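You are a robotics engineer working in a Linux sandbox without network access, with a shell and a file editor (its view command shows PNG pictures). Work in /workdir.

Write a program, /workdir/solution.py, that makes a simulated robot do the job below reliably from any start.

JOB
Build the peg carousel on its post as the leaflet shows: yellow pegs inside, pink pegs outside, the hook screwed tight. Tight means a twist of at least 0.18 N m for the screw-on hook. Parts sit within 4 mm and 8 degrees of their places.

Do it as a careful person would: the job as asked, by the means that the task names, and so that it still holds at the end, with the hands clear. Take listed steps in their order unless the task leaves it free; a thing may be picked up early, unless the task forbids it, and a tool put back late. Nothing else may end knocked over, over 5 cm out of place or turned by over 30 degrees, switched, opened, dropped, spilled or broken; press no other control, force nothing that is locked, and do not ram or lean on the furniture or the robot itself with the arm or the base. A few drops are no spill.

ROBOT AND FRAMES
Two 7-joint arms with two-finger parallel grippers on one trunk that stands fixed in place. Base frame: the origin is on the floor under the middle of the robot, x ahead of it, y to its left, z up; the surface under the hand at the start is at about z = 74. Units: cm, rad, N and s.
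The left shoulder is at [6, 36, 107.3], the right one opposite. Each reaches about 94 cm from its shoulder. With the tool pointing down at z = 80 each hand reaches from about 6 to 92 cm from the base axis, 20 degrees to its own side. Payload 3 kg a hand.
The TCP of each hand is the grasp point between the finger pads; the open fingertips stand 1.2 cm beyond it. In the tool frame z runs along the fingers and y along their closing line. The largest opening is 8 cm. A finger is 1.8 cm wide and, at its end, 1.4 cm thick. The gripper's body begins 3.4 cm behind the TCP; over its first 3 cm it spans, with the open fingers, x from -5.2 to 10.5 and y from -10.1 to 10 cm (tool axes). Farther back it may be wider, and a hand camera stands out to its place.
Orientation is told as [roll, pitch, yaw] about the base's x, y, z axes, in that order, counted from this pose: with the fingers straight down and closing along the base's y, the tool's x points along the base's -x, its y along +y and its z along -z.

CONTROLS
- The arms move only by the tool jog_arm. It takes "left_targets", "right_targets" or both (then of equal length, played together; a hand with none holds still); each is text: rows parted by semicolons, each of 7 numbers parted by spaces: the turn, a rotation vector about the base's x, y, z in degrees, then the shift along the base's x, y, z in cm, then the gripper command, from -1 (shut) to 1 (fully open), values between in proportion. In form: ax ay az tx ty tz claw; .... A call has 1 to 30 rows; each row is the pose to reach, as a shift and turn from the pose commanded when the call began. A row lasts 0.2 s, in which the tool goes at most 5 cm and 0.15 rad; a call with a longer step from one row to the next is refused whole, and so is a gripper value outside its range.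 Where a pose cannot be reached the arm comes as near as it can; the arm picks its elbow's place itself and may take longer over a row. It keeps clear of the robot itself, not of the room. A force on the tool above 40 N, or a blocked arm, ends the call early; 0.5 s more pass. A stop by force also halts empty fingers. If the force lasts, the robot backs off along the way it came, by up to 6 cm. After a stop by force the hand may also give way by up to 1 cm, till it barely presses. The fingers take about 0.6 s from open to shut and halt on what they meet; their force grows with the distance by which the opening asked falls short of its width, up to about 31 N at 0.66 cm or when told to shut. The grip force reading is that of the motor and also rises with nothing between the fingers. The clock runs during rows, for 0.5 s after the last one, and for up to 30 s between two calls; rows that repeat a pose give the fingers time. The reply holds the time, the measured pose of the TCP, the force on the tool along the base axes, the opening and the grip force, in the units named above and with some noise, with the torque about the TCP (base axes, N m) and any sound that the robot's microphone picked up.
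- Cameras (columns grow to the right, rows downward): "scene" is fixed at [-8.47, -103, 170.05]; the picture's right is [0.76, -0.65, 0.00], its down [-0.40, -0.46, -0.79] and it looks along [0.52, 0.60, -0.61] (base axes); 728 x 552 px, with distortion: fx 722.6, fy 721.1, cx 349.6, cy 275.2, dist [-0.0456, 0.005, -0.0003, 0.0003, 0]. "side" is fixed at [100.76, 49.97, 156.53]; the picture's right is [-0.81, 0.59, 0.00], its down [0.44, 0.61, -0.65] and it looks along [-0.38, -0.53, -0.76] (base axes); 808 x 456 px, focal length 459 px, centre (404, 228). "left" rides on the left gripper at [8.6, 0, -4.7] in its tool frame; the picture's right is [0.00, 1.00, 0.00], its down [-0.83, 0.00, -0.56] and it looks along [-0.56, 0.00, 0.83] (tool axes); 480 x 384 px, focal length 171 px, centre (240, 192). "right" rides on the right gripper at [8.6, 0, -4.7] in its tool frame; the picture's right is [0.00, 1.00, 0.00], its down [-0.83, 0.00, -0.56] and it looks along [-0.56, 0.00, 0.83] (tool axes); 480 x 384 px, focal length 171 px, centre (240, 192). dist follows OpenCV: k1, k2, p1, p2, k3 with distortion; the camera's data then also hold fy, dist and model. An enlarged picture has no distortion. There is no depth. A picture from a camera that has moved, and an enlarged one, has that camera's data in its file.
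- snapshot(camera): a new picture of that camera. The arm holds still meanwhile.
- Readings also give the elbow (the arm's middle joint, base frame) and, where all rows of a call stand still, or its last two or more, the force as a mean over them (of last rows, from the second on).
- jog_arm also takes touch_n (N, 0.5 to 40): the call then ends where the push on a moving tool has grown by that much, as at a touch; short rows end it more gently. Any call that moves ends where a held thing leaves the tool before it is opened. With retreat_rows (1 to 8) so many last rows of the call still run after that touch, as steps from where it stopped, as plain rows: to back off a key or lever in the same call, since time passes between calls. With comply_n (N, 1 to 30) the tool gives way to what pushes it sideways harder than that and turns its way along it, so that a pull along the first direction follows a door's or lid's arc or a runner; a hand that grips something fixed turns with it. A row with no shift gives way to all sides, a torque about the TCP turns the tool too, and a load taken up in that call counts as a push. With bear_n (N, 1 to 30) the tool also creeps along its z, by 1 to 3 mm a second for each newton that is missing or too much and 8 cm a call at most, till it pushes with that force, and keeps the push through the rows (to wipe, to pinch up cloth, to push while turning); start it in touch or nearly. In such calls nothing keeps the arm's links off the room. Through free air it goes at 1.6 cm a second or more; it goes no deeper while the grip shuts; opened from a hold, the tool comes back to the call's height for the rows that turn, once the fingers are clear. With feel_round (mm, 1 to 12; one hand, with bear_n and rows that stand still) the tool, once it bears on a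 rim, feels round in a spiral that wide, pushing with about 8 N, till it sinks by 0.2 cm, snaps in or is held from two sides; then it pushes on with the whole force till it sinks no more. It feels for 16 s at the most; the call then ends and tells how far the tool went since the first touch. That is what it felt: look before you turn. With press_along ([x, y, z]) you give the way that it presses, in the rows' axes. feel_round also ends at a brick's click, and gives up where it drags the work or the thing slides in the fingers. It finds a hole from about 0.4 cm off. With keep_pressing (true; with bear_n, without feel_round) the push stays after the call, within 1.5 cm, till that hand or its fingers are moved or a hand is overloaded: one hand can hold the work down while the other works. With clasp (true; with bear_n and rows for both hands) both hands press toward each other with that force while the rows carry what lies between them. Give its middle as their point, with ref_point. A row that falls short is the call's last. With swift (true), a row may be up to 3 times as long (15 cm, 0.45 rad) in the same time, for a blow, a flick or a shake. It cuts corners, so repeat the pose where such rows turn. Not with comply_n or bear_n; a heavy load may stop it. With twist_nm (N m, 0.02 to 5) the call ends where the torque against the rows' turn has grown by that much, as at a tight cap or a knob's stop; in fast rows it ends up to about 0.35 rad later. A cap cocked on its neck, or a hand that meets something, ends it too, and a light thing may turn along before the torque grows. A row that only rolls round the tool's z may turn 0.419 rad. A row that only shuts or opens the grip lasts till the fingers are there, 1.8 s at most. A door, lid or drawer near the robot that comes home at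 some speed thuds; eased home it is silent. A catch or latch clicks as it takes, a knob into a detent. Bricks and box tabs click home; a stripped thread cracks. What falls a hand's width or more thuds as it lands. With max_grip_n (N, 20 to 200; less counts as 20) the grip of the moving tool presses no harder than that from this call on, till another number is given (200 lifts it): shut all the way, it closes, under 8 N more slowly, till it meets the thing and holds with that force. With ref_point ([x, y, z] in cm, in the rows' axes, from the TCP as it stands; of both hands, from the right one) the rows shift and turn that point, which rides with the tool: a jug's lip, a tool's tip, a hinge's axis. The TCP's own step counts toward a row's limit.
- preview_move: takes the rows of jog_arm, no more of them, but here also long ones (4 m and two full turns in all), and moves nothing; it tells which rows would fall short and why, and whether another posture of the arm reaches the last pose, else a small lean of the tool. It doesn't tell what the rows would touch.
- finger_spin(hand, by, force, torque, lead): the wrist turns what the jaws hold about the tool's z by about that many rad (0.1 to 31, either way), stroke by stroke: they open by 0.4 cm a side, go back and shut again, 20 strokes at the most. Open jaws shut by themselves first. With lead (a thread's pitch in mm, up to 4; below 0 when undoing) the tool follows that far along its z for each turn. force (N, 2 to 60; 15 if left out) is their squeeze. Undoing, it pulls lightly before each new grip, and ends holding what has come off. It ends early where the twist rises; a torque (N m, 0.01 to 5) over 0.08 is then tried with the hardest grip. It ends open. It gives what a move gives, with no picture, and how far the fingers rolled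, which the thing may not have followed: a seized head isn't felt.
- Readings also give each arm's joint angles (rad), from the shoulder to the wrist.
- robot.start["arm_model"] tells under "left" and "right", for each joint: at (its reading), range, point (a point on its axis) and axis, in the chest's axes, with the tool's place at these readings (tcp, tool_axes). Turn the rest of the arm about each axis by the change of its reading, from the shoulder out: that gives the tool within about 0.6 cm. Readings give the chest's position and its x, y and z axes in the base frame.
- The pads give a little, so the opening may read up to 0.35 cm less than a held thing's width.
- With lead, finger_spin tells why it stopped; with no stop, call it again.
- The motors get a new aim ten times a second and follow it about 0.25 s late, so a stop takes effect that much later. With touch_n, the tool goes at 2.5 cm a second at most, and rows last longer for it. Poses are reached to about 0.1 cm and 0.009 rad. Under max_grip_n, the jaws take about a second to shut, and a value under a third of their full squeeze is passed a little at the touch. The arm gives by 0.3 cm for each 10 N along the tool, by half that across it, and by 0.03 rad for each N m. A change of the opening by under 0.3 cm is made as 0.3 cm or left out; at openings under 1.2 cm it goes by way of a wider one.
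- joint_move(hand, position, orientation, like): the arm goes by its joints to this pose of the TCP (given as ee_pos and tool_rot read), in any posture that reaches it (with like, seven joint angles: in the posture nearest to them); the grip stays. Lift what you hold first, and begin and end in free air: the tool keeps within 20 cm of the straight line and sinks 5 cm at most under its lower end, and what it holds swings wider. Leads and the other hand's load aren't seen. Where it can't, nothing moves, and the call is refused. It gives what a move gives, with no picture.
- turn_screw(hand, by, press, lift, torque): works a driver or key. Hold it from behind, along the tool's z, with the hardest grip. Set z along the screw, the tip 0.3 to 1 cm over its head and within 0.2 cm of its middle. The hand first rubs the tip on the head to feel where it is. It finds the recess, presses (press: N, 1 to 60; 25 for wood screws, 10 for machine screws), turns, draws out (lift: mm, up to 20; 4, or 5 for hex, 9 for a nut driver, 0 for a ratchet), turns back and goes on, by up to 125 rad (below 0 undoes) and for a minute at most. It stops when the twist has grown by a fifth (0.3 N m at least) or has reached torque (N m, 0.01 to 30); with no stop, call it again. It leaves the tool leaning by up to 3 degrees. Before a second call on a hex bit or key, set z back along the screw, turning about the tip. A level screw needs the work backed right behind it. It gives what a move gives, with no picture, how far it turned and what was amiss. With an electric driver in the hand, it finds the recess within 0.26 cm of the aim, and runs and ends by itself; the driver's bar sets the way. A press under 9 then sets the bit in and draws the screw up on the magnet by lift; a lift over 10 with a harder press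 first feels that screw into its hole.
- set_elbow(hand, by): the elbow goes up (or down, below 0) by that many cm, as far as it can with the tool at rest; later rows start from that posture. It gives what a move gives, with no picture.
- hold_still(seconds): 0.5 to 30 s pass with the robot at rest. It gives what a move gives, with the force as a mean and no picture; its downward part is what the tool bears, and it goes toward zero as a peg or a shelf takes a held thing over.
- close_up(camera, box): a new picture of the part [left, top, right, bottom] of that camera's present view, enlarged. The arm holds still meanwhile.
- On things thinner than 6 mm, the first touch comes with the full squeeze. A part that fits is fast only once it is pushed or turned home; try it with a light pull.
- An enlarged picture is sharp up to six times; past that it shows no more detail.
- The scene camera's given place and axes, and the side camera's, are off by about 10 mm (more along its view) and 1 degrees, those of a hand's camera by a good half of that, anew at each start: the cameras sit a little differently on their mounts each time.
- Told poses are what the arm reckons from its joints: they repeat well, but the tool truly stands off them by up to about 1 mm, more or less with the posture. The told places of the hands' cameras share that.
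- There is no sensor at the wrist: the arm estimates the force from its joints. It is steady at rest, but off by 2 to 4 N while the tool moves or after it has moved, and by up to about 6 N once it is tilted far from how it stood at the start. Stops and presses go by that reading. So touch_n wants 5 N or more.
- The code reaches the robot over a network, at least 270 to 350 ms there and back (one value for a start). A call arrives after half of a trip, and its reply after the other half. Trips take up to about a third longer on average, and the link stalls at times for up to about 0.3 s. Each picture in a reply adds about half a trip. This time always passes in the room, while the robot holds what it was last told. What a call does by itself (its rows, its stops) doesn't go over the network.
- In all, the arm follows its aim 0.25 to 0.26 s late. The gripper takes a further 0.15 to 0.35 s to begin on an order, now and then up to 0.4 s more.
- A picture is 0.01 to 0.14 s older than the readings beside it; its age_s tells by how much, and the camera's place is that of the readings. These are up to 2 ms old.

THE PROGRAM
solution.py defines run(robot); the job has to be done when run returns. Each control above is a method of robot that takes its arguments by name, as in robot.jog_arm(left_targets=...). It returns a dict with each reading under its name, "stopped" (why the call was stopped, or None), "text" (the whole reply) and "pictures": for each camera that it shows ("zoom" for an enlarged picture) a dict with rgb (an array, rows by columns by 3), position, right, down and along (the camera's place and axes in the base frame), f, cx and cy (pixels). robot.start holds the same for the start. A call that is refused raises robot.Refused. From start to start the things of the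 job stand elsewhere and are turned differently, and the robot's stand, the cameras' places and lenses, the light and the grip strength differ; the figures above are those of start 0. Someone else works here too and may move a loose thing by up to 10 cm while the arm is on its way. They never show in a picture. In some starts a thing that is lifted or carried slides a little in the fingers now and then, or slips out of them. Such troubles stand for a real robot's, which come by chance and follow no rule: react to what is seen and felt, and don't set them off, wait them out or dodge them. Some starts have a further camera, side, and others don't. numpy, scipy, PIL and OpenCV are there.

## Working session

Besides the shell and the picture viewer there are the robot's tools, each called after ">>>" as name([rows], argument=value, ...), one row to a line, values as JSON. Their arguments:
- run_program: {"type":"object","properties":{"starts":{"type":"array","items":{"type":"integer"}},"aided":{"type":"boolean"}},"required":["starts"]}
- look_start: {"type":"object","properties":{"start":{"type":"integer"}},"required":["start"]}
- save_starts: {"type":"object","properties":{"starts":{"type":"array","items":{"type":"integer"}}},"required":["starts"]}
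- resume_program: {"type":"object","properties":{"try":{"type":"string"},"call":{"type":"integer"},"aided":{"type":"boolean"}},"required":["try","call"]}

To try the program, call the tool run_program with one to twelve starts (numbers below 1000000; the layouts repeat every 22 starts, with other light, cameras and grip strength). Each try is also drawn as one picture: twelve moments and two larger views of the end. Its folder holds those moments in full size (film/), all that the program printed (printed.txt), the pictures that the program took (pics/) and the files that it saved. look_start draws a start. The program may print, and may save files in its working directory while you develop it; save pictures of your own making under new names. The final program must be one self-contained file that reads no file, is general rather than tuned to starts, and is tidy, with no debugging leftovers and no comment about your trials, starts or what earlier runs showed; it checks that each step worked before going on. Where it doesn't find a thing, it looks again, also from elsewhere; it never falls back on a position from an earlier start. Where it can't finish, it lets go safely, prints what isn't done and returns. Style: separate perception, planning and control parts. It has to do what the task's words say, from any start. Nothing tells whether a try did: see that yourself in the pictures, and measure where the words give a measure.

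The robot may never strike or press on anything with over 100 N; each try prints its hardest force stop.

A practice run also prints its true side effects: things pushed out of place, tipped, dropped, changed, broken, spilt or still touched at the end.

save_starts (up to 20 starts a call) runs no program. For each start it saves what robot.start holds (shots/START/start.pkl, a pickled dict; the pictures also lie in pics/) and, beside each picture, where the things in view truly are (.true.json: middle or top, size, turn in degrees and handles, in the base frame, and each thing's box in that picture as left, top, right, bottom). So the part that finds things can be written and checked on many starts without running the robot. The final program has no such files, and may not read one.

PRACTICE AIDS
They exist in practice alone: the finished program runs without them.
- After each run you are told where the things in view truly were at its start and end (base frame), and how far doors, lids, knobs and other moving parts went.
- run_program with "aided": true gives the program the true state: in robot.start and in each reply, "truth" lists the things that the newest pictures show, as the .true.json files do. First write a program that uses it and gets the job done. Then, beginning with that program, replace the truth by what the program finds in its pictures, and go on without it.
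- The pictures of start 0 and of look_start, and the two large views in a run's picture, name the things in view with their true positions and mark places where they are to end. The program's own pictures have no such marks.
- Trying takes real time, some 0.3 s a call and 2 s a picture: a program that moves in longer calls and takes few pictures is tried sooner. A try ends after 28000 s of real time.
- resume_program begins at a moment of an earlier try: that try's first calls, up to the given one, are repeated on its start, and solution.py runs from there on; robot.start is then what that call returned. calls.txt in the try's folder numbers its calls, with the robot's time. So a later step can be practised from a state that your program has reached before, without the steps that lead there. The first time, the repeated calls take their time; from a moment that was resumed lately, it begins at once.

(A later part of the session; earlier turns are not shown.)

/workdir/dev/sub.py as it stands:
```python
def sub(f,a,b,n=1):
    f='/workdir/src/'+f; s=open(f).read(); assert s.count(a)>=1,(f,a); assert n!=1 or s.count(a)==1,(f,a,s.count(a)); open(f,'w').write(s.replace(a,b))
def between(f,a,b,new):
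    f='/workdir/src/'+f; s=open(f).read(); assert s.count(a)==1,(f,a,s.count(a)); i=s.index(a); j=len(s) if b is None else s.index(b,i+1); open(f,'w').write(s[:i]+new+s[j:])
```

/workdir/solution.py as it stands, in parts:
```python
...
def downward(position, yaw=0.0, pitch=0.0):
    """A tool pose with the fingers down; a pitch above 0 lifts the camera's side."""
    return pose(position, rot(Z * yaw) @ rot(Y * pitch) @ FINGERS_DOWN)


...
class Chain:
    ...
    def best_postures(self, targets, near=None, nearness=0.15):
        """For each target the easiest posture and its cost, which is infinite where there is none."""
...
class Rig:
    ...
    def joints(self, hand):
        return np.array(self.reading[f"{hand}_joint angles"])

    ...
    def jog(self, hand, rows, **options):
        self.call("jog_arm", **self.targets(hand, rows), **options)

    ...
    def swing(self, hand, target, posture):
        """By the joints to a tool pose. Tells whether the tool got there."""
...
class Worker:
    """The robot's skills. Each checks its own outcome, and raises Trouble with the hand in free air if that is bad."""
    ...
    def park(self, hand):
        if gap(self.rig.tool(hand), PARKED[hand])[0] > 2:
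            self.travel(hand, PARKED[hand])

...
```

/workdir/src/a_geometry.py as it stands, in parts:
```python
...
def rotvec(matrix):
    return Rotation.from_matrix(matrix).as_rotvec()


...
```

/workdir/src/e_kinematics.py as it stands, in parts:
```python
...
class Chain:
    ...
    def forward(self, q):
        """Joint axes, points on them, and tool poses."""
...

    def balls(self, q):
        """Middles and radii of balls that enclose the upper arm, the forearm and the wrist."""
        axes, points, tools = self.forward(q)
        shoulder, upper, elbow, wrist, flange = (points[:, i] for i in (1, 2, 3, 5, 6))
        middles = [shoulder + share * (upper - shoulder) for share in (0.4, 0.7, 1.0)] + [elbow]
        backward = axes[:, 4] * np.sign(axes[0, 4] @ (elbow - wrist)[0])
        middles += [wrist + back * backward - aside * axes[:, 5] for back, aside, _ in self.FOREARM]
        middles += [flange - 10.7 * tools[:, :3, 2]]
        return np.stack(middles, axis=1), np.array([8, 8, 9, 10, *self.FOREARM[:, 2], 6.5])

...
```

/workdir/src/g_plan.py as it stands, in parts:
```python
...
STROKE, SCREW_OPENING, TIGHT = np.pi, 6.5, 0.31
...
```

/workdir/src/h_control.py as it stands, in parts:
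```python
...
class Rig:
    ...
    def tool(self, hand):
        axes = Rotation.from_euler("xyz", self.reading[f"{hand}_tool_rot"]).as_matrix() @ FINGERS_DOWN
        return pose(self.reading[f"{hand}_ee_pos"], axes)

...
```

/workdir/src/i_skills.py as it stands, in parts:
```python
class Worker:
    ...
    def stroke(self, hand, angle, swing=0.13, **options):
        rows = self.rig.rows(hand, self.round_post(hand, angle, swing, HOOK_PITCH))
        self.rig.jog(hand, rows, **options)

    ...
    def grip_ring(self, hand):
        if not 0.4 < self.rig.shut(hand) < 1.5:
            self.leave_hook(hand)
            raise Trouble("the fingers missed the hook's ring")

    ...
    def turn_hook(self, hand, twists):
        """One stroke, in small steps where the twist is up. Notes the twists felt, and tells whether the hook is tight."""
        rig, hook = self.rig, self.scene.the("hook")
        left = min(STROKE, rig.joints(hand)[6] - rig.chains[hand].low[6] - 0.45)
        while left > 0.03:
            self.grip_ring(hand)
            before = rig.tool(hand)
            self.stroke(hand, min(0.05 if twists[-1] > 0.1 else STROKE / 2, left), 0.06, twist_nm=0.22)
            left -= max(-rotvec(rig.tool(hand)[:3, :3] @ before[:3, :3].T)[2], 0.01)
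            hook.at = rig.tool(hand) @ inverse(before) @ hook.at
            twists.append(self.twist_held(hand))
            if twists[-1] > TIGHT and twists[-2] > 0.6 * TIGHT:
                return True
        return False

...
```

```bash
cd /workdir && for s in 54 46; do echo "=== $s"; awk '/screw_hook/{f=1} f{print} /inspect/{if(f)exit}' runs/032_start$s/log.txt | cut -c1-150 | awk 'BEGIN{p=""} {if($1=="twist"){printf "%s/%s/%s ", $2,$4,$6; p=1} else {if(p)print ""; p=""; print}}' | cut -c1-900; done; head -c 1500 runs/032_start48/calls.txt
```

```text
=== 54
#423 t854 r944 screw_hook
      elbow left 2.2 [22.0, 22.0, 132.0] [0.5, 0.5, 0.5, 1.6, -0.3, 1.1, -0.2]
      #429 refit hook agree 0.88 moved [ 0.09  0.   -0.03] tilt 0.1 turn 0.3
0.06/-166/95.46 -0.05/110/95.41 -0.02/-160/95.35 0.02/110/95.29 0.05/-160/95.22 
      #462 stop jog_arm stopped in row 25 (left hand): the torque grew by the amount asked; the commanded pose is now the measured one ([42.9, -20.1, 
0.00/121/95.17 0.01/110/95.17 -0.08/-160/95.09 0.02/111/95.05 
      #486 stop jog_arm stopped in row 14 (left hand): the torque grew by the amount asked; the commanded pose is now the measured one ([42.8, -20.1, 
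0.00/-113/95.06 0.02/157/94.98 
      #496 stop jog_arm stopped in row 13 (left hand): the torque grew by the amount asked; the commanded pose is now the measured one ([42.9, -19.9, 
0.09/116/94.98 0.12/111/94.98 0.02/-72/95.01 
      #513 stop jog_arm stopped in row 3 (left hand): the torque grew by the amount asked; the commanded pose is now the measured one ([42.8, -20.3, 9
0.02/-79/95.01 
      #518 stop jog_arm stopped in row 3 (left hand): the torque grew by the amount asked; the commanded pose is now the measured one ([42.9, -20.2, 9
0.18/-86/95.01 
      #523 stop jog_arm stopped in row 1 (left hand): the torque grew by the amount asked; the commanded pose is now the measured one ([43.0, -20.3, 9
0.13/-87/95.01 
      #528 stop jog_arm stopped in row 1 (left hand): the torque grew by the amount asked; the commanded pose is now the measured one ([43.0, -20.3, 9
0.09/-88/95.01 
      #533 stop jog_arm stopped in row 2 (left hand): the torque grew by the amount asked; the commanded pose is now the measured one ([43.0, -20.3, 9
0.11/-89/95.02 
      #538 stop jog_arm stopped in row 1 (left hand): the torque grew by the amount asked; the commanded pose is now the measured one ([43.0, -20.3, 9
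0.20/-90/95.03 
      #543 stop jog_arm stopped in row 1 (left hand): the torque grew by the amount asked; the commanded pose is now the measured one ([43.0, -20.3, 9
0.22/-90/95.04 
      #548 stop jog_arm stopped in row 1 (left hand): the torque grew by the amount asked; the commanded pose is now the measured one ([43.0, -20.3, 9
0.20/-90/95.04 
      #553 stop jog_arm stopped in row 1 (left hand): the torque grew by the amount asked; the commanded pose is now the measured one ([43.0, -20.3, 9
0.19/-91/95.05 
      #558 stop jog_arm stopped in row 1 (left hand): the torque grew by the amount asked; the commanded pose is now the measured one ([43.0, -20.3, 9
0.19/-91/95.05 
      #563 stop jog_arm stopped in row 1 (left hand): the torque grew by the amount asked; the commanded pose is now the measured one ([43.0, -20.3, 9
0.35/-92/95.05 
      #569 refit hook agree 0.85 moved [-0.15  0.06 -0.07] tilt 1.8 turn 4.9
#569 t1169 r1295 inspect
=== 46
#597 t1208 r1241 screw_hook
      #600 refit hook agree 0.86 moved [-0.13  0.17  0.03] tilt 0.3 turn 0.5
-0.04/-147/95.59 0.13/136/95.56 0.02/-47/95.57 0.01/-137/95.51 0.03/137/95.45 0.01/-133/95.35 0.01/137/95.31 0.00/-133/95.21 0.04/138/95.18 0.14/-133/95.12 0.01/-135/95.13 0.03/137/95.09 
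      #674 stop jog_arm stopped in row 5 (left hand): the torque grew by the amount asked; the commanded pose is now the measured one ([57.7, -4.6, 95
0.01/-54/95.06 
      #679 stop jog_arm stopped in row 2 (left hand): the torque grew by the amount asked; the commanded pose is now the measured one ([57.7, -4.7, 95
0.01/-56/95.06 
      #684 stop jog_arm stopped in row 3 (left hand): the torque grew by the amount asked; the commanded pose is now the measured one ([57.7, -4.6, 95
0.15/-63/95.05 0.21/-66/95.06 
      #694 stop jog_arm stopped in row 1 (left hand): the torque grew by the amount asked; the commanded pose is now the measured one ([57.7, -4.6, 95
0.18/-68/95.05 0.30/-70/95.05 
      #704 stop jog_arm stopped in row 1 (left hand): the torque grew by the amount asked; the commanded pose is now the measured one ([57.7, -4.6, 95
0.37/-72/95.05 
      #710 refit hook agree 0.88 moved [-0.13  0.03 -0.01] tilt 0.9 turn 6.1
#710 t1463 r1516 inspect
1 0.5 s preview_move
2 2.1 s jog_arm
3 2.5 s preview_move
4 3.9 s jog_arm
5 4.2 s snapshot
6 4.6 s snapshot
7 8.2 s preview_move
8 12.2 s jog_arm
9 13.6 s set_elbow
10 14.0 s preview_move
11 20.2 s jog_arm
12 20.5 s snapshot
13 21.4 s preview_move
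14 28.4 s jog_arm
15 30.0 s jog_arm
16 30.3 s snapshot
17 31.2 s preview_move
18 34.9 s jog_arm
19 35.1 s snapshot
20 36.2 s preview_move
21 41.9 s jog_arm
22 43.3 s set_elbow
23 43.7 s preview_move
24 48.9 s jog_arm
25 49.2 s snapshot
26 50.3 s preview_move
27 54.1 s jog_arm
28 54.4 s snapshot
29 55.5 s preview_move
30 62.5 s jog_arm
31 62.8 s snapshot
32 63.9 s preview_move
33 69.7 s jog_arm
34 70.0 s close_up
35 100.4 s preview_move
36 102.0 s jog_arm
37 102.3 s close_up
38 103.9 s jog_arm
39 106.1 s jog_arm
40 107.9 s jog_arm
41 109.1 s jog_arm
42 109.4 s close_up
43 110.5 s preview_move
44 114.7 s jog_arm
45 115.0 s close_up
46 116.5 s jog_arm
47 118.8 s jog_arm
48 120.2 s jog_arm
49 122.1 s jog_arm
50 124.0 s jog_arm
51 124.3 s close_up
52 126.2 s preview_move
53 129.4 s jog_arm
54 129.7 s close_up
55 131.3 s jog_arm
56 133.5 s jog_arm
57 135.6 s jog_arm
58 137.0 s jog_arm
59 137.3 s close_up
60 138.3 s preview_move
61 140.3 s jog_arm
62 140.6 s close_up
63 142.1 s jog_arm
64 144.3 s jog_arm
65 145.7 s jog_arm
66 147.6 s jog_arm
67 148.8 s jog_arm
68 149.1 s close_up
69 150.7 s preview_move
70 155.1 s jog_arm
71 155.6 s preview_move
72 162.4 s jog_arm
73 163.6 s jog_arm
74 163.9 s close_up
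75 165.5 s jog_arm
76 167.7 s jog_arm
```

```bash
cd /workdir && cp -r src backup/src_f && cat src/b_shapes.py && cat src/*.py > solution.py && cat >> solution.py <<'EOF'

def run(robot):
    np.set_printoptions(precision=2,suppress=True,linewidth=200)
    w=Worker(robot); rig=w.rig
    def show(tag,h): print(tag,'yaw %.0f'%np.degrees(rig.reading[h+'_tool_rot'][2]),rig.joints(h),np.round(rig.reading[h+'_elbow']),np.round(rig.reading[h+'_ee_pos'],1), rig.stopped or '')
    w.park('left')
    for mode,sw,shift in (('slow+shift',0.06,0.2),('slow pure',0.06,0),('fast pure',0.4,0)):
        h='right'
        t=downward((63,-20,104),0.3)
        q=rig.chains[h].best_postures(t)[0][0]
        rig.swing(h,t,q); show(mode,h)
        for k,ang in enumerate((-np.pi/2,-np.pi/2,np.pi/2,np.pi/2,-np.pi/2,-np.pi/2,np.pi/2,np.pi/2)):
            n=int(abs(ang)/sw)+1
            rows=[(0,0,np.degrees(ang)*(i+1)/n,shift*(i+1)/n*np.sign(ang),0,0,1) for i in range(n)]
            rig.jog(h,rows); show('  %d'%k,h)
EOF
```

```text
# ======================================================================================================================
# The things of the job, as measured. Each frame has its z up where the thing sits in the finished carousel.
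# ======================================================================================================================

ARM_THICKNESS, ARM_WIDTH, ARM_END, ARM_SOCKET_TOP = 1.2, 2.7, 12.5, 2.8
ARM_HOLES = {"yellow": 5.3, "pink": 10.8}
HUB_DECK, HUB_PIN_RADIUS, HUB_PIN_TOP, HUB_SHOULDER, HUB_TOP = 2.9, 3.5, 5.6, 5.7, 7.4
PEG_LENGTH, PEG_HEAD, PEG_HEAD_RADIUS, PEG_SHANK_END = 6.9, 1.3, 1.1, 2.9
HOOK_RING_MIDDLE, HOOK_RING_RADIUS, HOOK_WIRE, HOOK_CAUGHT, HOOK_PITCH = 5.4, 1.7, 0.42, 6.5, 0.25
POST_PLATE, POST_SHOULDER, SPIGOT_LENGTH = 1.0, 8.6, 2.15
RACK_HALF, RACK_TOP, RACK_PITCH, PEG_IN_RACK = (9.5, 7.0), 6.45, 5.0, 1.4
RACK_HOLES = [(i * RACK_PITCH, j * RACK_PITCH, RACK_TOP) for i in (-1.5, -0.5, 0.5, 1.5) for j in (-1, 0, 1)]
LEAFLET_WIDTH, LEAFLET_HEIGHT, LEAFLET_LEAN = 42.0, 29.7, 0.47

ARM = Shape([box((1.025, ARM_END), (-ARM_WIDTH / 2, ARM_WIDTH / 2), (0, ARM_THICKNESS)),
             box((-1.025, 1.025), (-0.93, 0.93), (0, ARM_SOCKET_TOP))],
            [rim(SQUARE * (0.625, 0.525), 0, 0, ARM_SOCKET_TOP),
             *(rim(polygon(20) * 0.88, x, 0, ARM_THICKNESS) for x in ARM_HOLES.values())])

HUB = Shape([lathe([(0, 1.85), (2.4, 1.85)]), lathe([(2.4, 5.1), (HUB_DECK, 5.1)], 48),
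             lathe([(HUB_DECK, 1.2), (HUB_SHOULDER, 1.2)]), lathe([(HUB_SHOULDER, 0.8), (7.1, 0.8), (HUB_TOP, 0.6)]),
             *(Solid(SQUARE, [(HUB_DECK, 0.6, 0.5), (5.33, 0.6, 0.5), (HUB_PIN_TOP, 0.45, 0.35)],
                     turn(Z * k * np.pi / 3) @ pose((HUB_PIN_RADIUS, 0, 0))) for k in range(6))])

PEG = Shape([lathe([(-PEG_HEAD, PEG_HEAD_RADIUS), (-0.2, PEG_HEAD_RADIUS), (0, 0.88)]),
             lathe([(-PEG_SHANK_END, 0.78), (-PEG_HEAD, 0.78)]),
             Solid(SQUARE, [(-PEG_LENGTH, 0.3, 0.42), (-6.1, 0.59, 0.42), (-PEG_SHANK_END, 0.59, 0.42)])], rolls=True)


def hook_shape():
    bend = np.linspace(-1.39, 3.25, 11)
    path = [(0, 0, 2.4), (0, 0, 3.5),
            *((HOOK_RING_RADIUS * np.cos(a), 0, HOOK_RING_MIDDLE + HOOK_RING_RADIUS * np.sin(a)) for a in bend)]
    return Shape([lathe([(0, 2.9), (0.5, 2.9)], 40), lathe([(0.5, 1.5), (2.2, 1.5), (2.4, 1.3)])],
                 soft=[rod(a, b, HOOK_WIRE) for a, b in zip(path, path[1:])], rolls=True)


HOOK = hook_shape()
PLATE = box((-4, 4), (-4, 4), (0, POST_PLATE))
COLUMN = [lathe([(POST_PLATE, 1.6), (POST_SHOULDER, 1.6)]),
          lathe([(POST_SHOULDER, 0.92), (POST_SHOULDER + SPIGOT_LENGTH - 0.28, 0.92), (POST_SHOULDER + SPIGOT_LENGTH, 0.7)], 6)]
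POST = Shape([PLATE, box((-1.2, 1.2), (-6.2, 6.2), (0, 0.22)), *COLUMN])


def rack_shape():
    (a, b), board, floor, wall = RACK_HALF, 0.7, 0.55, 0.8
    return Shape([box((-a, a), (-b, b), (RACK_TOP - board, RACK_TOP)), box((-a, a), (-b, b), (0, floor)),
                  box((-a, wall - a), (-b, b), (floor, RACK_TOP - board)),
                  box((a - wall, a), (-b, b), (floor, RACK_TOP - board))],
                 [rim(polygon(16) * 0.86, *hole) for hole in RACK_HOLES], 0.4)


RACK = rack_shape()
LEAFLET = Shape([box((0, 0.2), (-LEAFLET_WIDTH / 2, LEAFLET_WIDTH / 2), (0, LEAFLET_HEIGHT), turn(Y * LEAFLET_LEAN))],
                spacing=0.8)


@dataclass
class Fitting:
    """How parts of one kind go on their carrier: the places there, how far they slide on, and the most lean of the hand."""
    carrier: str
    places: list
    entry: float
    spins: np.ndarray
    lean: float
    push: float = 12.0


def peg_fitting(colour):
    return Fitting("arm", [pose((ARM_HOLES[colour], 0, ARM_THICKNESS + PEG_HEAD))], PEG_LENGTH - PEG_HEAD, all_round(24), 0.55)


FITTINGS = {
    "hub": Fitting("post", [pose(Z * POST_SHOULDER) @ turn(Z * np.pi / 6)], SPIGOT_LENGTH, all_round(6), 0.85),
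    "arm": Fitting("hub", [turn(Z * angle) @ pose((HUB_PIN_RADIUS, 0, HUB_DECK)) for angle in all_round(6)],
                   HUB_PIN_TOP - HUB_DECK, np.zeros(1), 0.85),
    "hook": Fitting("hub", [pose(Z * HOOK_CAUGHT)], HUB_TOP - HOOK_CAUGHT, all_round(24), 0.15),
    "yellow peg": peg_fitting("yellow"),
    "pink peg": peg_fitting("pink"),
}

# The gripper, in its tool frame.
FINGER_REACH, FINGER_HALF_WIDTH, MAX_OPENING = 1.2, 0.9, 8.0
CAMERA_MOUNT = pose((8.6, 0, -4.7), frame((-0.56, 0, 0.83), Y))
PALM_SOLIDS = [Solid(SQUARE, [(-12.4, 3.2, 10.3), (-9.0, 3.2, 10.3), (-3.4, 1.9, 10.2)]),
               box((-5.25, -2.0), (-1.6, 1.6), (-8.1, -4.45)),
               lathe([(-25.0, 4.7), (-10.6, 4.7)], 10),
               box((-3.8, 3.8), (-9.7, 0), (-15.6, -11.0))]
CAMERA_SOLIDS = [box((-1.45, 1.45), (-1.45, 1.45), (-3.0, -0.3), CAMERA_MOUNT), rod((3, 0, -9.3), (8.5, 0, -7.2), 0.7, 6)]


def finger_solid(opening, side):
    outline = np.array([(1, 0), (1, 1), (-1, 1), (-1, 0)])
    levels = [(-3.4, 1.08, 2.56), (-2.15, 1.05, 2.56), (FINGER_REACH, FINGER_HALF_WIDTH, 1.42)]
    return Solid(outline, levels, turn(Z * np.pi * (side < 0)) @ pose((0, opening / 2, 0)))


FINGER = Shape([finger_solid(0, 1)])
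GRIPPER_BODY = Shape(PALM_SOLIDS + CAMERA_SOLIDS, spacing=0.7)


@lru_cache(None)
def _gripper_shape(opening, with_camera):
    return Shape([finger_solid(opening, 1), finger_solid(opening, -1), *PALM_SOLIDS, *CAMERA_SOLIDS * with_camera], spacing=0.6)


def gripper_shape(opening, with_camera=True):
    return _gripper_shape(round(float(opening), 1), with_camera)
```

>>> run_program(starts=[0])

```text
start 0: the program ran to its end; ended at 133 s after 30 calls; force stops 0; side effects: none; picture: runs/033_start0/film.png
truly, at the start (base frame, cm): carousel hub middle [46.0, 14.9, 77.7], turned -71.0 degrees; carousel arm middle [58.8, -22.2, 75.4], turned 120.0 degrees; carousel arm middle [50.6, -37.9, 75.4], turned -92.0 degrees; carousel arm middle [75.6, -19.2, 75.4], turned -79.0 degrees; carousel arm middle [85.7, -52.7, 75.4], turned -55.0 degrees; carousel arm middle [71.7, -38.9, 75.4], turned 104.0 degrees; carousel arm middle [46.5, -11.7, 75.4], turned -175.0 degrees; swivel peg middle [50.8, 3.7, 74.8], turned -8.0 degrees; swivel peg middle [56.1, 5.1, 74.8], turned -170.0 degrees; swivel peg middle [63.2, -2.2, 74.8], turned 109.0 degrees; swivel peg middle [57.2, -6.6, 74.8], turned -180.0 degrees; swivel peg middle [79.9, -4.8, 74.8], turned 101.0 degrees; swivel peg middle [82.0, -15.6, 74.8], turned 140.0 degrees; swivel peg middle [74.5, -4.4, 74.9], turned 5.0 degrees; swivel peg middle [79.8, 25.9, 74.8], turned 148.0 degrees; swivel peg middle [69.8, -16.2, 74.9], turned -33.0 degrees
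truly, at the end (base frame, cm): carousel hub middle [46.0, 14.9, 77.7], turned -71.0 degrees; carousel arm middle [58.8, -22.2, 75.4], turned 120.0 degrees; carousel arm middle [50.6, -37.9, 75.4], turned -92.0 degrees; carousel arm middle [75.6, -19.2, 75.4], turned -79.0 degrees; carousel arm middle [85.7, -52.7, 75.4], turned -55.0 degrees; carousel arm middle [71.7, -38.9, 75.4], turned 104.0 degrees; carousel arm middle [46.5, -11.7, 75.4], turned -175.0 degrees; swivel peg middle [50.8, 3.7, 74.8], turned -8.0 degrees; swivel peg middle [56.1, 5.1, 74.8], turned -170.0 degrees; swivel peg middle [63.2, -2.2, 74.8], turned 109.0 degrees; swivel peg middle [57.2, -6.6, 74.8], turned -180.0 degrees; swivel peg middle [79.9, -4.8, 74.8], turned 101.0 degrees; swivel peg middle [82.0, -15.6, 74.8], turned 140.0 degrees; swivel peg middle [74.5, -4.4, 74.9], turned 5.0 degrees; swivel peg middle [79.8, 25.9, 74.8], turned 148.0 degrees; swivel peg middle [69.8, -16.2, 74.9], turned -33.0 degrees
t yaw 17 [ 0.19  0.16  0.09  1.94 -0.02  1.04 -0.02] [ 19. -33. 137.] [ 63.  -19.9 104. ] 
  0 yaw -73 [ 0.28  0.15 -0.01  1.95  0.01  1.03  1.54] [ 19. -33. 137.] [ 62.8 -20.  104. ] 
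  1 yaw -147 [ 1.34  1.66 -2.01  1.85  1.54  2.02  2.07] [ 21.  -7. 108.] [ 62.6 -20.  104. ] 
  2 yaw -57 [ 1.45  1.34 -1.81  1.85  1.28  1.72  0.54] [ 18.  -7. 116.] [ 62.8 -20.  104. ] 
  3 yaw 33 [ 1.47  1.2  -1.73  1.85  1.18  1.62 -0.99] [ 17.  -8. 120.] [ 63. -20. 104.] 
  4 yaw -57 [ 1.45  1.35 -1.81  1.85  1.29  1.73  0.54] [ 18.  -7. 116.] [ 62.8 -20.  104. ] 
  5 yaw -147 [ 1.35  1.65 -2.    1.84  1.53  2.    2.08] [ 20.  -7. 108.] [ 62.7 -19.9 104. ] 
  6 yaw -57 [ 1.44  1.4  -1.84  1.85  1.33  1.77  0.53] [ 18.  -7. 115.] [ 62.8 -20.  104. ] 
  7 yaw 33 [ 1.46  1.28 -1.77  1.84  1.24  1.68 -1.01] [ 17.  -7. 118.] [ 63. -20. 104.] 
slow pure yaw 17 [ 0.29  0.16 -0.01  1.94  0.    1.04 -0.03] [ 19. -32. 137.] [ 63. -20. 104.] 
  0 yaw -73 [ 0.38  0.16 -0.1   1.94  0.02  1.04  1.53] [ 19. -32. 137.] [ 63. -20. 104.] 
  1 yaw -146 [ 1.36  1.59 -1.96  1.83  1.49  1.95  2.07] [ 20.  -7. 110.] [ 63. -20. 104.] 
  2 yaw -56 [ 1.43  1.39 -1.83  1.84  1.32  1.77  0.53] [ 18.  -7. 115.] [ 63.  -19.9 104. ] 
  3 yaw 34 [ 1.46  1.27 -1.77  1.85  1.23  1.67 -1.02] [ 17.  -7. 118.] [ 63. -20. 104.] 
  4 yaw -57 [ 1.43  1.4  -1.84  1.84  1.32  1.77  0.53] [ 18.  -7. 115.] [ 63. -20. 104.] 
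  5 yaw -147 [ 1.36  1.58 -1.96  1.83  1.48  1.95  2.07] [ 20.  -7. 110.] [ 63.  -19.9 104. ] 
  6 yaw -56 [ 1.43  1.37 -1.83  1.84  1.31  1.76  0.53] [ 18.  -7. 116.] [ 63. -20. 104.] 
  7 yaw 34 [ 1.46  1.26 -1.76  1.85  1.22  1.67 -1.02] [ 17.  -7. 118.] [ 63. -20. 104.] 
fast pure yaw 17 [ 0.25  0.16  0.03  1.94 -0.01  1.04 -0.02] [ 19. -33. 137.] [ 63. -20. 104.] 
  0 yaw -73 [ 0.34  0.16 -0.07  1.95  0.01  1.04  1.54] [ 19. -32. 137.] [ 63. -20. 104.] 
  1 yaw -146 [ 1.37  1.55 -1.94  1.83  1.46  1.92  2.07] [ 20.  -7. 111.] [ 63.  -19.9 104. ] 
  2 yaw -56 [ 1.44  1.34 -1.81  1.84  1.29  1.73  0.52] [ 18.  -7. 116.] [ 63. -20. 104.] 
  3 yaw 34 [ 1.47  1.21 -1.73  1.85  1.18  1.62 -1.01] [ 17.  -8. 120.] [ 63.  -19.9 104. ] 
  4 yaw -57 [ 1.44  1.35 -1.81  1.84  1.28  1.74  0.54] [ 18.  -7. 116.] [ 63. -20. 104.] 
  5 yaw -146 [ 1.38  1.56 -1.94  1.84  1.45  1.92  2.07] [ 20.  -6. 111.] [ 63. -20. 104.] 
  6 yaw -56 [ 1.44  1.34 -1.81  1.85  1.29  1.73  0.52] [ 18.  -7. 116.] [ 63.  -20.1 104. ] 
  7 yaw 34 [ 1.47  1.2  -1.73  1.85  1.18  1.61 -1.01] [ 17.  -8. 120.] [ 63. -20. 104.]
```

```bash
cd /workdir && python - <<'EOF'
import sys; sys.path.insert(0,'dev')
from sub import *
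sub('src/e_kinematics.py','''    def balls(self, q):''','''    def roll_left(self, q):
        """How far the last joint can still turn clockwise, as seen from above."""
        return q[6] - self.low[6] if self.forward(q)[0][0, 6, 2] > 0 else self.high[6] - q[6]

    def balls(self, q):''')
sub('src/i_skills.py','''        left = min(STROKE, rig.joints(hand)[6] - rig.chains[hand].low[6] - 0.45)
        while left > 0.03:
            self.grip_ring(hand)
            before = rig.tool(hand)
            self.stroke(hand, min(0.05 if twists[-1] > 0.1 else STROKE / 2, left), 0.06, twist_nm=0.22)
            left -= max(-rotvec(rig.tool(hand)[:3, :3] @ before[:3, :3].T)[2], 0.01)
''','''        left = min(STROKE, rig.chains[hand].roll_left(rig.joints(hand)) - 0.45)
        while left > 0.03:
            self.grip_ring(hand)
            before, asked = rig.tool(hand), min(0.05 if twists[-1] > 0.1 else STROKE / 2, left)
            self.stroke(hand, asked, 0.06, twist_nm=0.22)
            left -= max(-rotvec(rig.tool(hand)[:3, :3] @ before[:3, :3].T)[2], 0.01) if rig.stopped else asked
''')
EOF
for d in runs/02[5-9]* runs/03[0-2]*; do [ -f $d/log.txt ] && awk -v d=$d '/^#/{last=$0} /left the tool|isn.t in the/{print substr(d,6) " | " substr(last,1,70) " | " $0}' $d/log.txt; done | sed 's/stop jog_arm stopped in//; s/the commanded pose is now the measured one//; s/  */ /g' | cut -c1-230
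```

```text
030_start0 | #85 t191 r208 pick right arm site(5.5, 0, 0.6) [ 75.52946566 -18.99905 | row 3 (right hand): the held thing left the tool; 
030_start0 | #85 t191 r208 pick right arm site(5.5, 0, 0.6) [ 75.52946566 -18.99905 | !! the arm isn't in the right hand
030_start0 | #382 t711 r557 pick right arm site(5.5, 0, 0.6) [ 85.490956 -52.5494 | row 3 (right hand): the held thing left the tool; 
030_start0 | #382 t711 r557 pick right arm site(5.5, 0, 0.6) [ 85.490956 -52.5494 | !! the arm isn't in the right hand
030_start3 | #70 t165 r185 pick right pink peg site(0, 0, -0.6) [ 55.83276259 -34.8 | row 2 (right hand): the held thing left the tool; 
030_start3 | #70 t165 r185 pick right pink peg site(0, 0, -0.6) [ 55.83276259 -34.8 | !! the pink peg isn't in the right hand
031_start22 | #154 t317 r464 put_down right yellow peg site(0, 0, -2.75) [44.34 30.5 | #156 row 6 (right hand): the held thing left the tool; ([71.9, 3.9, 86.2], [0.0, 1.0, 1.0])
031_start22 | #154 t317 r464 put_down right yellow peg site(0, 0, -2.75) [44.34 30.5 | !! the yellow peg isn't in the right hand
031_start22 | #353 t685 r755 pick right arm site(5.5, 0, 0.6) [ 59.01 -47.78 75.35] | #360 row 2 (right hand): the held thing left the tool; ([59.0, -47.8, 82.3], [1.0, -0.0, 1.0])
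031_start22 | #353 t685 r755 pick right arm site(5.5, 0, 0.6) [ 59.01 -47.78 75.35] | !! the arm isn't in the right hand
031_start22 | #815 t1616 r1736 mount on arm [ 55.29 -10.45 87.94] tilt0 cost0.04 | #819 row 6 (right hand): the held thing left the tool; ([52.2, 10.8, 95.4], [0.0, 1.0, 1.0])
031_start22 | #815 t1616 r1736 mount on arm [ 55.29 -10.45 87.94] tilt0 cost0.04 | !! the yellow peg isn't in the right hand
031_start22 | #918 t1846 r1966 hand_over to right [0. 0. 0.05] [61.31 15.77 92.3 | #920 row 3 (left hand): the held thing left the tool; ([52.8, 24.4, 83.6], [-1.0, -0.0, -2.0])
031_start22 | #918 t1846 r1966 hand_over to right [0. 0. 0.05] [61.31 15.77 92.3 | !! the pink peg isn't in the left hand
031_start25 | #111 t235 r389 pick right arm site(4, 0, 0.6) [ 47.44 -10.5 75.35] t | #120 row 2 (right hand): the held thing left the tool; ([47.3, -10.4, 82.3], [-1.0, 0.0, 1.0])
031_start25 | #111 t235 r389 pick right arm site(4, 0, 0.6) [ 47.44 -10.5 75.35] t | !! the arm isn't in the right hand
031_start25 | #211 t417 r524 put_down right pink peg site(0, 0, -2.75) [40.9 -6.14 | #213 row 12 (right hand): the held thing left the tool; ([53.7, -7.7, 82.5], [-2.0, -1.0, 1.0])
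031_start25 | #211 t417 r524 put_down right pink peg site(0, 0, -2.75) [40.9 -6.14 | !! the pink peg isn't in the right hand
031_start25 | #719 t1409 r1551 hand_over to right [0. 0. 0.05] [59.46 17.87 87.5 | #722 row 6 (left hand): the held thing left the tool; ([60.5, 20.1, 91.4], [-2.0, 0.0, 1.0])
031_start25 | #719 t1409 r1551 hand_over to right [0. 0. 0.05] [59.46 17.87 87.5 | !! the yellow peg isn't in the left hand
031_start25 | #1091 t2257 r2324 mount on arm [ 45.83 -17.38 88.01] tilt15 cost0.33 | #1096 row 7 (left hand): the held thing left the tool; ([50.3, 6.6, 93.0], [-2.0, 2.0, 2.0])
031_start25 | #1091 t2257 r2324 mount on arm [ 45.83 -17.38 88.01] tilt15 cost0.33 | !! the pink peg isn't in the left hand
031_start31 | #668 t1368 r1510 hand_over to right [0. 0. 0.22] [51.46 20.89 92.4 | #670 row 6 (left hand): the held thing left the tool; ([48.9, 40.7, 89.7], [2.0, 2.0, 0.0])
031_start31 | #668 t1368 r1510 hand_over to right [0. 0. 0.22] [51.46 20.89 92.4 | !! the yellow peg isn't in the left hand
032_start23 | #74 t171 r309 pick right hook site(0, 0, 6.8500000000000005) [ 61.74 - | #83 row 3 (right hand): the held thing left the tool; ([61.8, -24.4, 82.9], [0.0, 1.0, -1.0])
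032_start23 | #74 t171 r309 pick right hook site(0, 0, 6.8500000000000005) [ 61.74 - | !! the hook isn't in the right hand
032_start23 | #169 t338 r448 pick right hook site(0, 0, 6.8500000000000005) [ 71.07 | #176 row 3 (right hand): the held thing left the tool; ([71.1, -24.5, 87.9], [1.0, -2.0, -1.0])
032_start23 | #169 t338 r448 pick right hook site(0, 0, 6.8500000000000005) [ 71.07 | !! the hook isn't in the right hand
032_start23 | #327 t659 r719 search | #329 row 4 (right hand): the held thing left the tool; ([75.8, -16.7, 88.2], [1.0, 1.0, -1.0])
032_start23 | #327 t659 r719 search | !! the yellow peg isn't in the right hand
032_start23 | #351 t695 r750 pick right arm site(0, 0, 2.1) [ 83.7 -12.52 76.87] t | #358 row 2 (right hand): the held thing left the tool; ([83.6, -12.5, 84.0], [-0.0, -0.0, 0.0])
032_start23 | #351 t695 r750 pick right arm site(0, 0, 2.1) [ 83.7 -12.52 76.87] t | !! the arm isn't in the right hand
032_start30 | #80 t177 r326 put_down right arm site(4, 0, 0.6) [ 58.99 -57.05 75.59 | #82 row 4 (right hand): the held thing left the tool; ([60.6, -11.0, 86.0], [-2.0, -0.0, 1.0])
032_start30 | #80 t177 r326 put_down right arm site(4, 0, 0.6) [ 58.99 -57.05 75.59 | !! the arm isn't in the right hand
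032_start30 | #550 t1061 r1113 pick right arm site(4, 0, 0.6) [ 62.48 -67.51 75.35] | #558 row 3 (right hand): the held thing left the tool; ([62.5, -67.6, 82.4], [-0.0, -1.0, 0.0])
032_start30 | #550 t1061 r1113 pick right arm site(4, 0, 0.6) [ 62.48 -67.51 75.35] | !! the arm isn't in the right hand
032_start30 | #1376 t2451 r2389 mount on arm [ 60.17 -19.16 88.3 ] tilt15 cost0.30 | #1380 row 5 (right hand): the held thing left the tool; ([60.8, 2.7, 98.0], [-2.0, -1.0, 4.0])
032_start30 | #1376 t2451 r2389 mount on arm [ 60.17 -19.16 88.3 ] tilt15 cost0.30 | !! the yellow peg isn't in the right hand
032_start64 | #312 t650 r785 push right yellow peg [33.67 45.74 74.84] from [34.7 4 | #316 row 5 (right hand): the held thing left the tool; ([22.1, -53.7, 109.2], [1.0, -0.0, -1.0])
032_start64 | #312 t650 r785 push right yellow peg [33.67 45.74 74.84] from [34.7 4 | !! the pink peg isn't in the right hand
032_start64 | #601 t1278 r1329 pick right arm site(4, 0, 0.6) [ 52.88 -21.06 75.35] | #611 row 3 (right hand): the held thing left the tool; ([52.9, -21.0, 82.3], [2.0, -0.0, -1.0])
032_start64 | #601 t1278 r1329 pick right arm site(4, 0, 0.6) [ 52.88 -21.06 75.35] | !! the arm isn't in the right hand
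032_start64 | #849 t1772 r1751 pick right hook site(0, 0, 1.9) [ 65.86 -26.76 76.62 | #861 row 2 (right hand): the held thing left the tool; ([64.2, -26.6, 83.5], [0.0, 1.0, -2.0])
032_start64 | #849 t1772 r1751 pick right hook site(0, 0, 1.9) [ 65.86 -26.76 76.62 | !! the hook isn't in the right hand
032_start64 | #1493 t3200 r2975 hand_over to right [0. 0. 0.22] [ 49.36 -18.93 | #1495 row 7 (left hand): the held thing left the tool; ([43.3, -12.6, 92.6], [-2.0, -1.0, -1.0])
032_start64 | #1493 t3200 r2975 hand_over to right [0. 0. 0.22] [ 49.36 -18.93 | !! the pink peg isn't in the left handTraceback (most recent call last):
  File "<stdin>", line 3, in <module>
  File "/workdir/dev/sub.py", line 2, in sub
    f='/workdir/src/'+f; s=open(f).read(); assert s.count(a)>=1,(f,a); assert n!=1 or s.count(a)==1,(f,a,s.count(a)); open(f,'w').write(s.replace(a,b))
                           ~~~~^^^
FileNotFoundError: [Errno 2] No such file or directory: '/workdir/src/src/e_kinematics.py'
```

```bash
cd /workdir && grep -v "refit\|see_in_hand\|shut \|elbow" runs/032_start23/log.txt | sed 's/stop jog_arm stopped in//; s/the commanded pose is now the measured one//; s/  */ /g' | cut -c1-170 | tail -48
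```

```text
#65 t156 r293 put_down right arm site(4, 0, 0.6) [ 73.43 -42.37 75.41] tilt0 open4.1 cost0.08
#74 t171 r309 pick right hook site(0, 0, 6.8500000000000005) [ 61.74 -24.36 75.93] tilt0 open2.6 cost0.32
 #83 row 3 (right hand): the held thing left the tool; ([61.8, -24.4, 82.9], [0.0, 1.0, -1.0])
 !! the hook isn't in the right hand
#85 t195 r322 search
#88 t201 r330 pick left pink peg site(0, 0, -2.75) [76.67 1.21 75.67] tilt15 open3.4 cost0.45
#101 t229 r348 put_down left pink peg site(0, 0, -2.75) [59.55 38.19 75.7 ] tilt15 open3.0 cost0.08
#110 t243 r362 pick right yellow peg site(0, 0, -2.75) [81.23 -2.12 75.69] tilt15 open3.4 cost0.27
#121 t266 r376 put_down right yellow peg site(0, 0, -2.75) [ 66.62 -44.81 75.88] tilt20 open3.0 cost0.32
#131 t282 r389 pick right arm site(4, 0, 0.6) [49.13 -5.46 75.35] tilt0 open4.5 cost0.04
#139 t295 r397 put_down right arm site(4, 0, 0.6) [ 55.46 -48.59 75.4 ] tilt0 open4.1 cost0.03
#148 t308 r410 pick right arm site(4, 0, 0.6) [ 82.65 -29.69 75.35] tilt0 open4.5 cost0.16
#156 t321 r421 put_down right arm site(4, 0, 0.6) [ 69.05 -55.52 75.38] tilt1 open4.1 cost0.05
#165 t334 r433 pick right hook site(0, 0, 1.9) [ 70.68 -25.64 76.48] tilt15 open4.8 cost0.68
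 !! the hook isn't where it was
#169 t338 r448 pick right hook site(0, 0, 6.8500000000000005) [ 71.07 -24.56 80.88] tilt0 open2.6 cost0.24
 #176 row 3 (right hand): the held thing left the tool; ([71.1, -24.5, 87.9], [1.0, -2.0, -1.0])
 !! the hook isn't in the right hand
#178 t361 r460 search
#181 t365 r469 pick right hook site(0, 0, 6.8500000000000005) [ 70.93 -24.67 80.88] tilt0 open2.6 cost0.23
#189 t380 r481 put_down right hook site(0, 0, 6.8500000000000005) [ 59.07 -56.47 80.8 ] tilt2 open2.2 cost0.02
#198 t394 r496 pick left pink peg site(0, 0, -4.3) [58.61 -7.67 75.52] tilt15 open2.9 cost0.76
#209 t416 r508 put_down left pink peg site(0, 0, -4.3) [59.71 45.55 75.64] tilt15 open2.5 cost0.05
#218 t431 r521 pick left yellow peg site(0, 0, -4.3) [65.51 3.85 75.4 ] tilt0 open2.9 cost0.52
#226 t445 r531 put_down left yellow peg site(0, 0, -4.3) [68.09 46.48 75.42] tilt3 open2.5 cost0.02
#235 t460 r544 pick left pink peg site(0, 0, -0.6) [86.12 4.26 76.02] tilt30 open4.0 cost1.33
#243 t476 r555 put_down left pink peg site(0, 0, -0.6) [51.14 35.15 76.05] tilt16 open3.6 cost0.02
 !! the pink peg isn't where it was
#253 t493 r575 pick left pink peg site(0, 0, -3.45) [60.05 3.46 75.55] tilt15 open8.0 cost0.97
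#261 t508 r584 put_down left pink peg site(0, 0, -3.45) [69.13 51.22 75.58] tilt3 open8.0 cost0.07
#270 t522 r597 pick right arm site(0, 0, 2.1) [ 89.14 -11.23 76.9 ] tilt30 open3.8 cost1.75
 #279 row 1 (right hand): the arm was blocked (forearm on something outside); ([89.1, -11.2, 78.2], [0.0, 1.0, -0.0])
 !! the fingers met something on the way to the arm
#281 t545 r608 pick right arm site(0, 0, 2.1) [ 89.09 -11.2 76.96] tilt30 open3.8 cost2.11
 #286 row 2 (right hand): the arm was blocked (forearm on something outside); ([89.4, -11.4, 78.1], [-0.0, 0.0, -0.0])
 !! the fingers met something on the way to the arm
#288 t558 r635 pick left yellow peg site(0, 0, -3.1) [68.56 45.14 75.77] tilt15 open3.4 cost0.34
#299 t596 r656 hand_over to right [0. 0. 0.05] [66.44 11.65 92.42]
#314 t623 r685 push right arm [88.94 -5.52 75.4 ] from [88.39 -6.14 79.41] by [-6.46 -6.46 0. ] tilt46 cost2.65
#327 t659 r719 search
 #329 row 4 (right hand): the held thing left the tool; ([75.8, -16.7, 88.2], [1.0, 1.0, -1.0])
 !! the yellow peg isn't in the right hand
#331 t665 r724 search
#334 t671 r730 pick right yellow peg site(0, 0, -3.45) [ 73.32 -14.33 75.61] tilt15 open8.0 cost1.20
#342 t683 r739 put_down right yellow peg site(0, 0, -3.45) [ 56.52 -31.34 75.8 ] tilt5 open8.0 cost0.04
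#351 t695 r750 pick right arm site(0, 0, 2.1) [ 83.7 -12.52 76.87] tilt15 open3.8 cost0.94
 #358 row 2 (right hand): the held thing left the tool; ([83.6, -12.5, 84.0], [-0.0, -0.0, 0.0])
 !! the arm isn't in the right hand
```

```bash
cd /workdir && python - <<'EOF'
import sys; sys.path.insert(0,'dev')
from sub import *
sub('e_kinematics.py','''    def balls(self, q):''','''    def roll_left(self, q):
        """How far the last joint can still turn clockwise, as seen from above."""
        return q[6] - self.low[6] if self.forward(q)[0][0, 6, 2] > 0 else self.high[6] - q[6]

    def balls(self, q):''')
sub('i_skills.py','''        left = min(STROKE, rig.joints(hand)[6] - rig.chains[hand].low[6] - 0.45)
        while left > 0.03:
            self.grip_ring(hand)
            before = rig.tool(hand)
            self.stroke(hand, min(0.05 if twists[-1] > 0.1 else STROKE / 2, left), 0.06, twist_nm=0.22)
            left -= max(-rotvec(rig.tool(hand)[:3, :3] @ before[:3, :3].T)[2], 0.01)
''','''        left = min(STROKE, rig.chains[hand].roll_left(rig.joints(hand)) - 0.45)
        while left > 0.03:
            self.grip_ring(hand)
            before, asked = rig.tool(hand), min(0.05 if twists[-1] > 0.1 else STROKE / 2, left)
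            self.stroke(hand, asked, 0.06, twist_nm=0.22)
            left -= max(-rotvec(rig.tool(hand)[:3, :3] @ before[:3, :3].T)[2], 0.01) if rig.stopped else asked
''')
EOF
cat dev/why.py | head -60; cat dev/x.py | grep -n "^def "; sed -n '/^#270/,/^#288/p' runs/032_start23/log.txt | cut -c1-220; ls runs/032_start23/film runs/032_start23 | head -40
```

```text
import sys; _a=sys.argv; sys.argv=['x']
exec(open('/workdir/dev/plansim.py').read().split("if __name__")[0]); sys.argv=_a
def begun(n):
    job=Job(Fake(n)); d=pickle.load(open(f'/workdir/data/state_{n}.pkl','rb')); thaw(job,d); job.worker.rig.reading=d['reading']; return job
def nearest(job,p): return min(job.scene.things,key=lambda t:np.linalg.norm(t.middle[:2]-p))
def why(job,part,plan=None):
    plan=plan or job.worker.planner(); g=plan.grips(part,True); tools=np.array([x.tool for x in g])
    for h in HANDS:
        room=plan.room(h,part); q,c=plan.chains[h].best_postures(tools); ik=np.isfinite(c); arm=room.for_arm(plan.chains[h],q)>.7
        st=np.isfinite(plan.strain(h,tools,Z*7,room)); b=room.for_body(tools)
        print(h,len(g),'ik',ik.sum(),'ik+arm',(ik&arm).sum(),'strain',st.sum(),'body',(b>.45).sum(),'ik+body',(ik&(b>.45)).sum(),'all',(st&(b>.45)).sum(),'best body with ik %.2f'%b[ik].max(initial=-9),'min strain with body %.2f'%c[b>.45].min(initial=99))
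    print([len(plan.graded_picks(part,k)) for k in range(4)])
def hard(job):
    """parts that no hand could pick with only the fixtures (and the carousel) about"""
    S=job.scene; parts=S.loose_parts(); plan=job.worker.planner(); bare=plan.among([t for t in S.things if t not in parts]); out=[]
    for p in parts:
        b=bare.best_pick([p])
        if b is None or b.cost>2.2: out.append((p,b))
    return out
if __name__=='__main__':
    for n in map(int,sys.argv[1:]):
        job=begun(n); rack=job.scene.the('rack')
        for p,b in hard(job): print(n,p.kind,p.middle.round(1),p.at[:3,2 if p.shape.rolls else 0].round(2),'rack gap %.1f'%rack.distance(p.skin()).min(),'leaflet gap %.1f'%job.scene.the('leaflet').distance(p.skin()).min(),'reach %.0f'%min(np.linalg.norm((p.middle-c.points[0])[:2]) for c in job.worker.rig.chains.values()),b and brief(b)[-24:],flush=True)
2:def start0(robot):
10:def down(p,yaw=0,pitch=0): return pose(p,rot(Z*yaw)@rot(Y*pitch)@FINGERS_DOWN)
11:def go(rig,h,T):
17:def st(rig,h,tag=''):
21:def draw(view,things,others=(),reach=0.15):
31:def inhand(rig,h,K,g,tag=''):
37:def outline(view,things,scale=1.5,others=(),label=False):
45:def survey_views(n):
51:def truth(n):
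57:def perceive(n,verbose=True):
63:def report(n,rig,S,dt=0):
70:def cached(n):
75:def refresh(n):
79:def cached(n):
84:def run_views(run,count=None,cams=None):
98:def crop(v,c,rad,things=(),size=240):
106:def crops(vs,c,rad,things=(),count=3):
110:def planview(S,title='',k=4.0,marks=()):
#270 t522 r597 pick right arm site(0, 0, 2.1) [ 89.14 -11.23  76.9 ] tilt30 open3.8 cost1.75
      elbow right 1.8 [38.0, -29.0, 111.0] [0.1, 1.2, 0.3, 0.9, -0.6, 0.6, 0.6]
      #277 refit arm agree 1.00 moved [-0.06  0.03 -0.  ] tilt 0.3 turn 0.3
      #279 stop jog_arm stopped in row 1 (right hand): the arm was blocked (forearm on something outside); the commanded pose is now the measured one ([89.1, -11.2, 78.2], [0.0, 1.0, -0.0])
   !! the fingers met something on the way to the arm
#281 t545 r608 pick right arm site(0, 0, 2.1) [ 89.09 -11.2   76.96] tilt30 open3.8 cost2.11
      #284 refit arm agree 1.00 moved [ 0.   -0.06 -0.  ] tilt 0.6 turn 0.6
      #286 stop jog_arm stopped in row 2 (right hand): the arm was blocked (forearm on something outside); the commanded pose is now the measured one ([89.4, -11.4, 78.1], [-0.0, 0.0, -0.0])
   !! the fingers met something on the way to the arm
#288 t558 r635 pick left yellow peg site(0, 0, -3.1) [68.56 45.14 75.77] tilt15 open3.4 cost0.34
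runs/032_start23:
calls.txt
film
film.png
log.txt
pics
printed.txt
solution.py
states.pkl

runs/032_start23/film:
00_0s.png
01_26s.png
02_57s.png
03_112s.png
04_142s.png
05_183s.png
06_234s.png
07_292s.png
08_371s.png
09_462s.png
10_575s.png
11_711s.png
```

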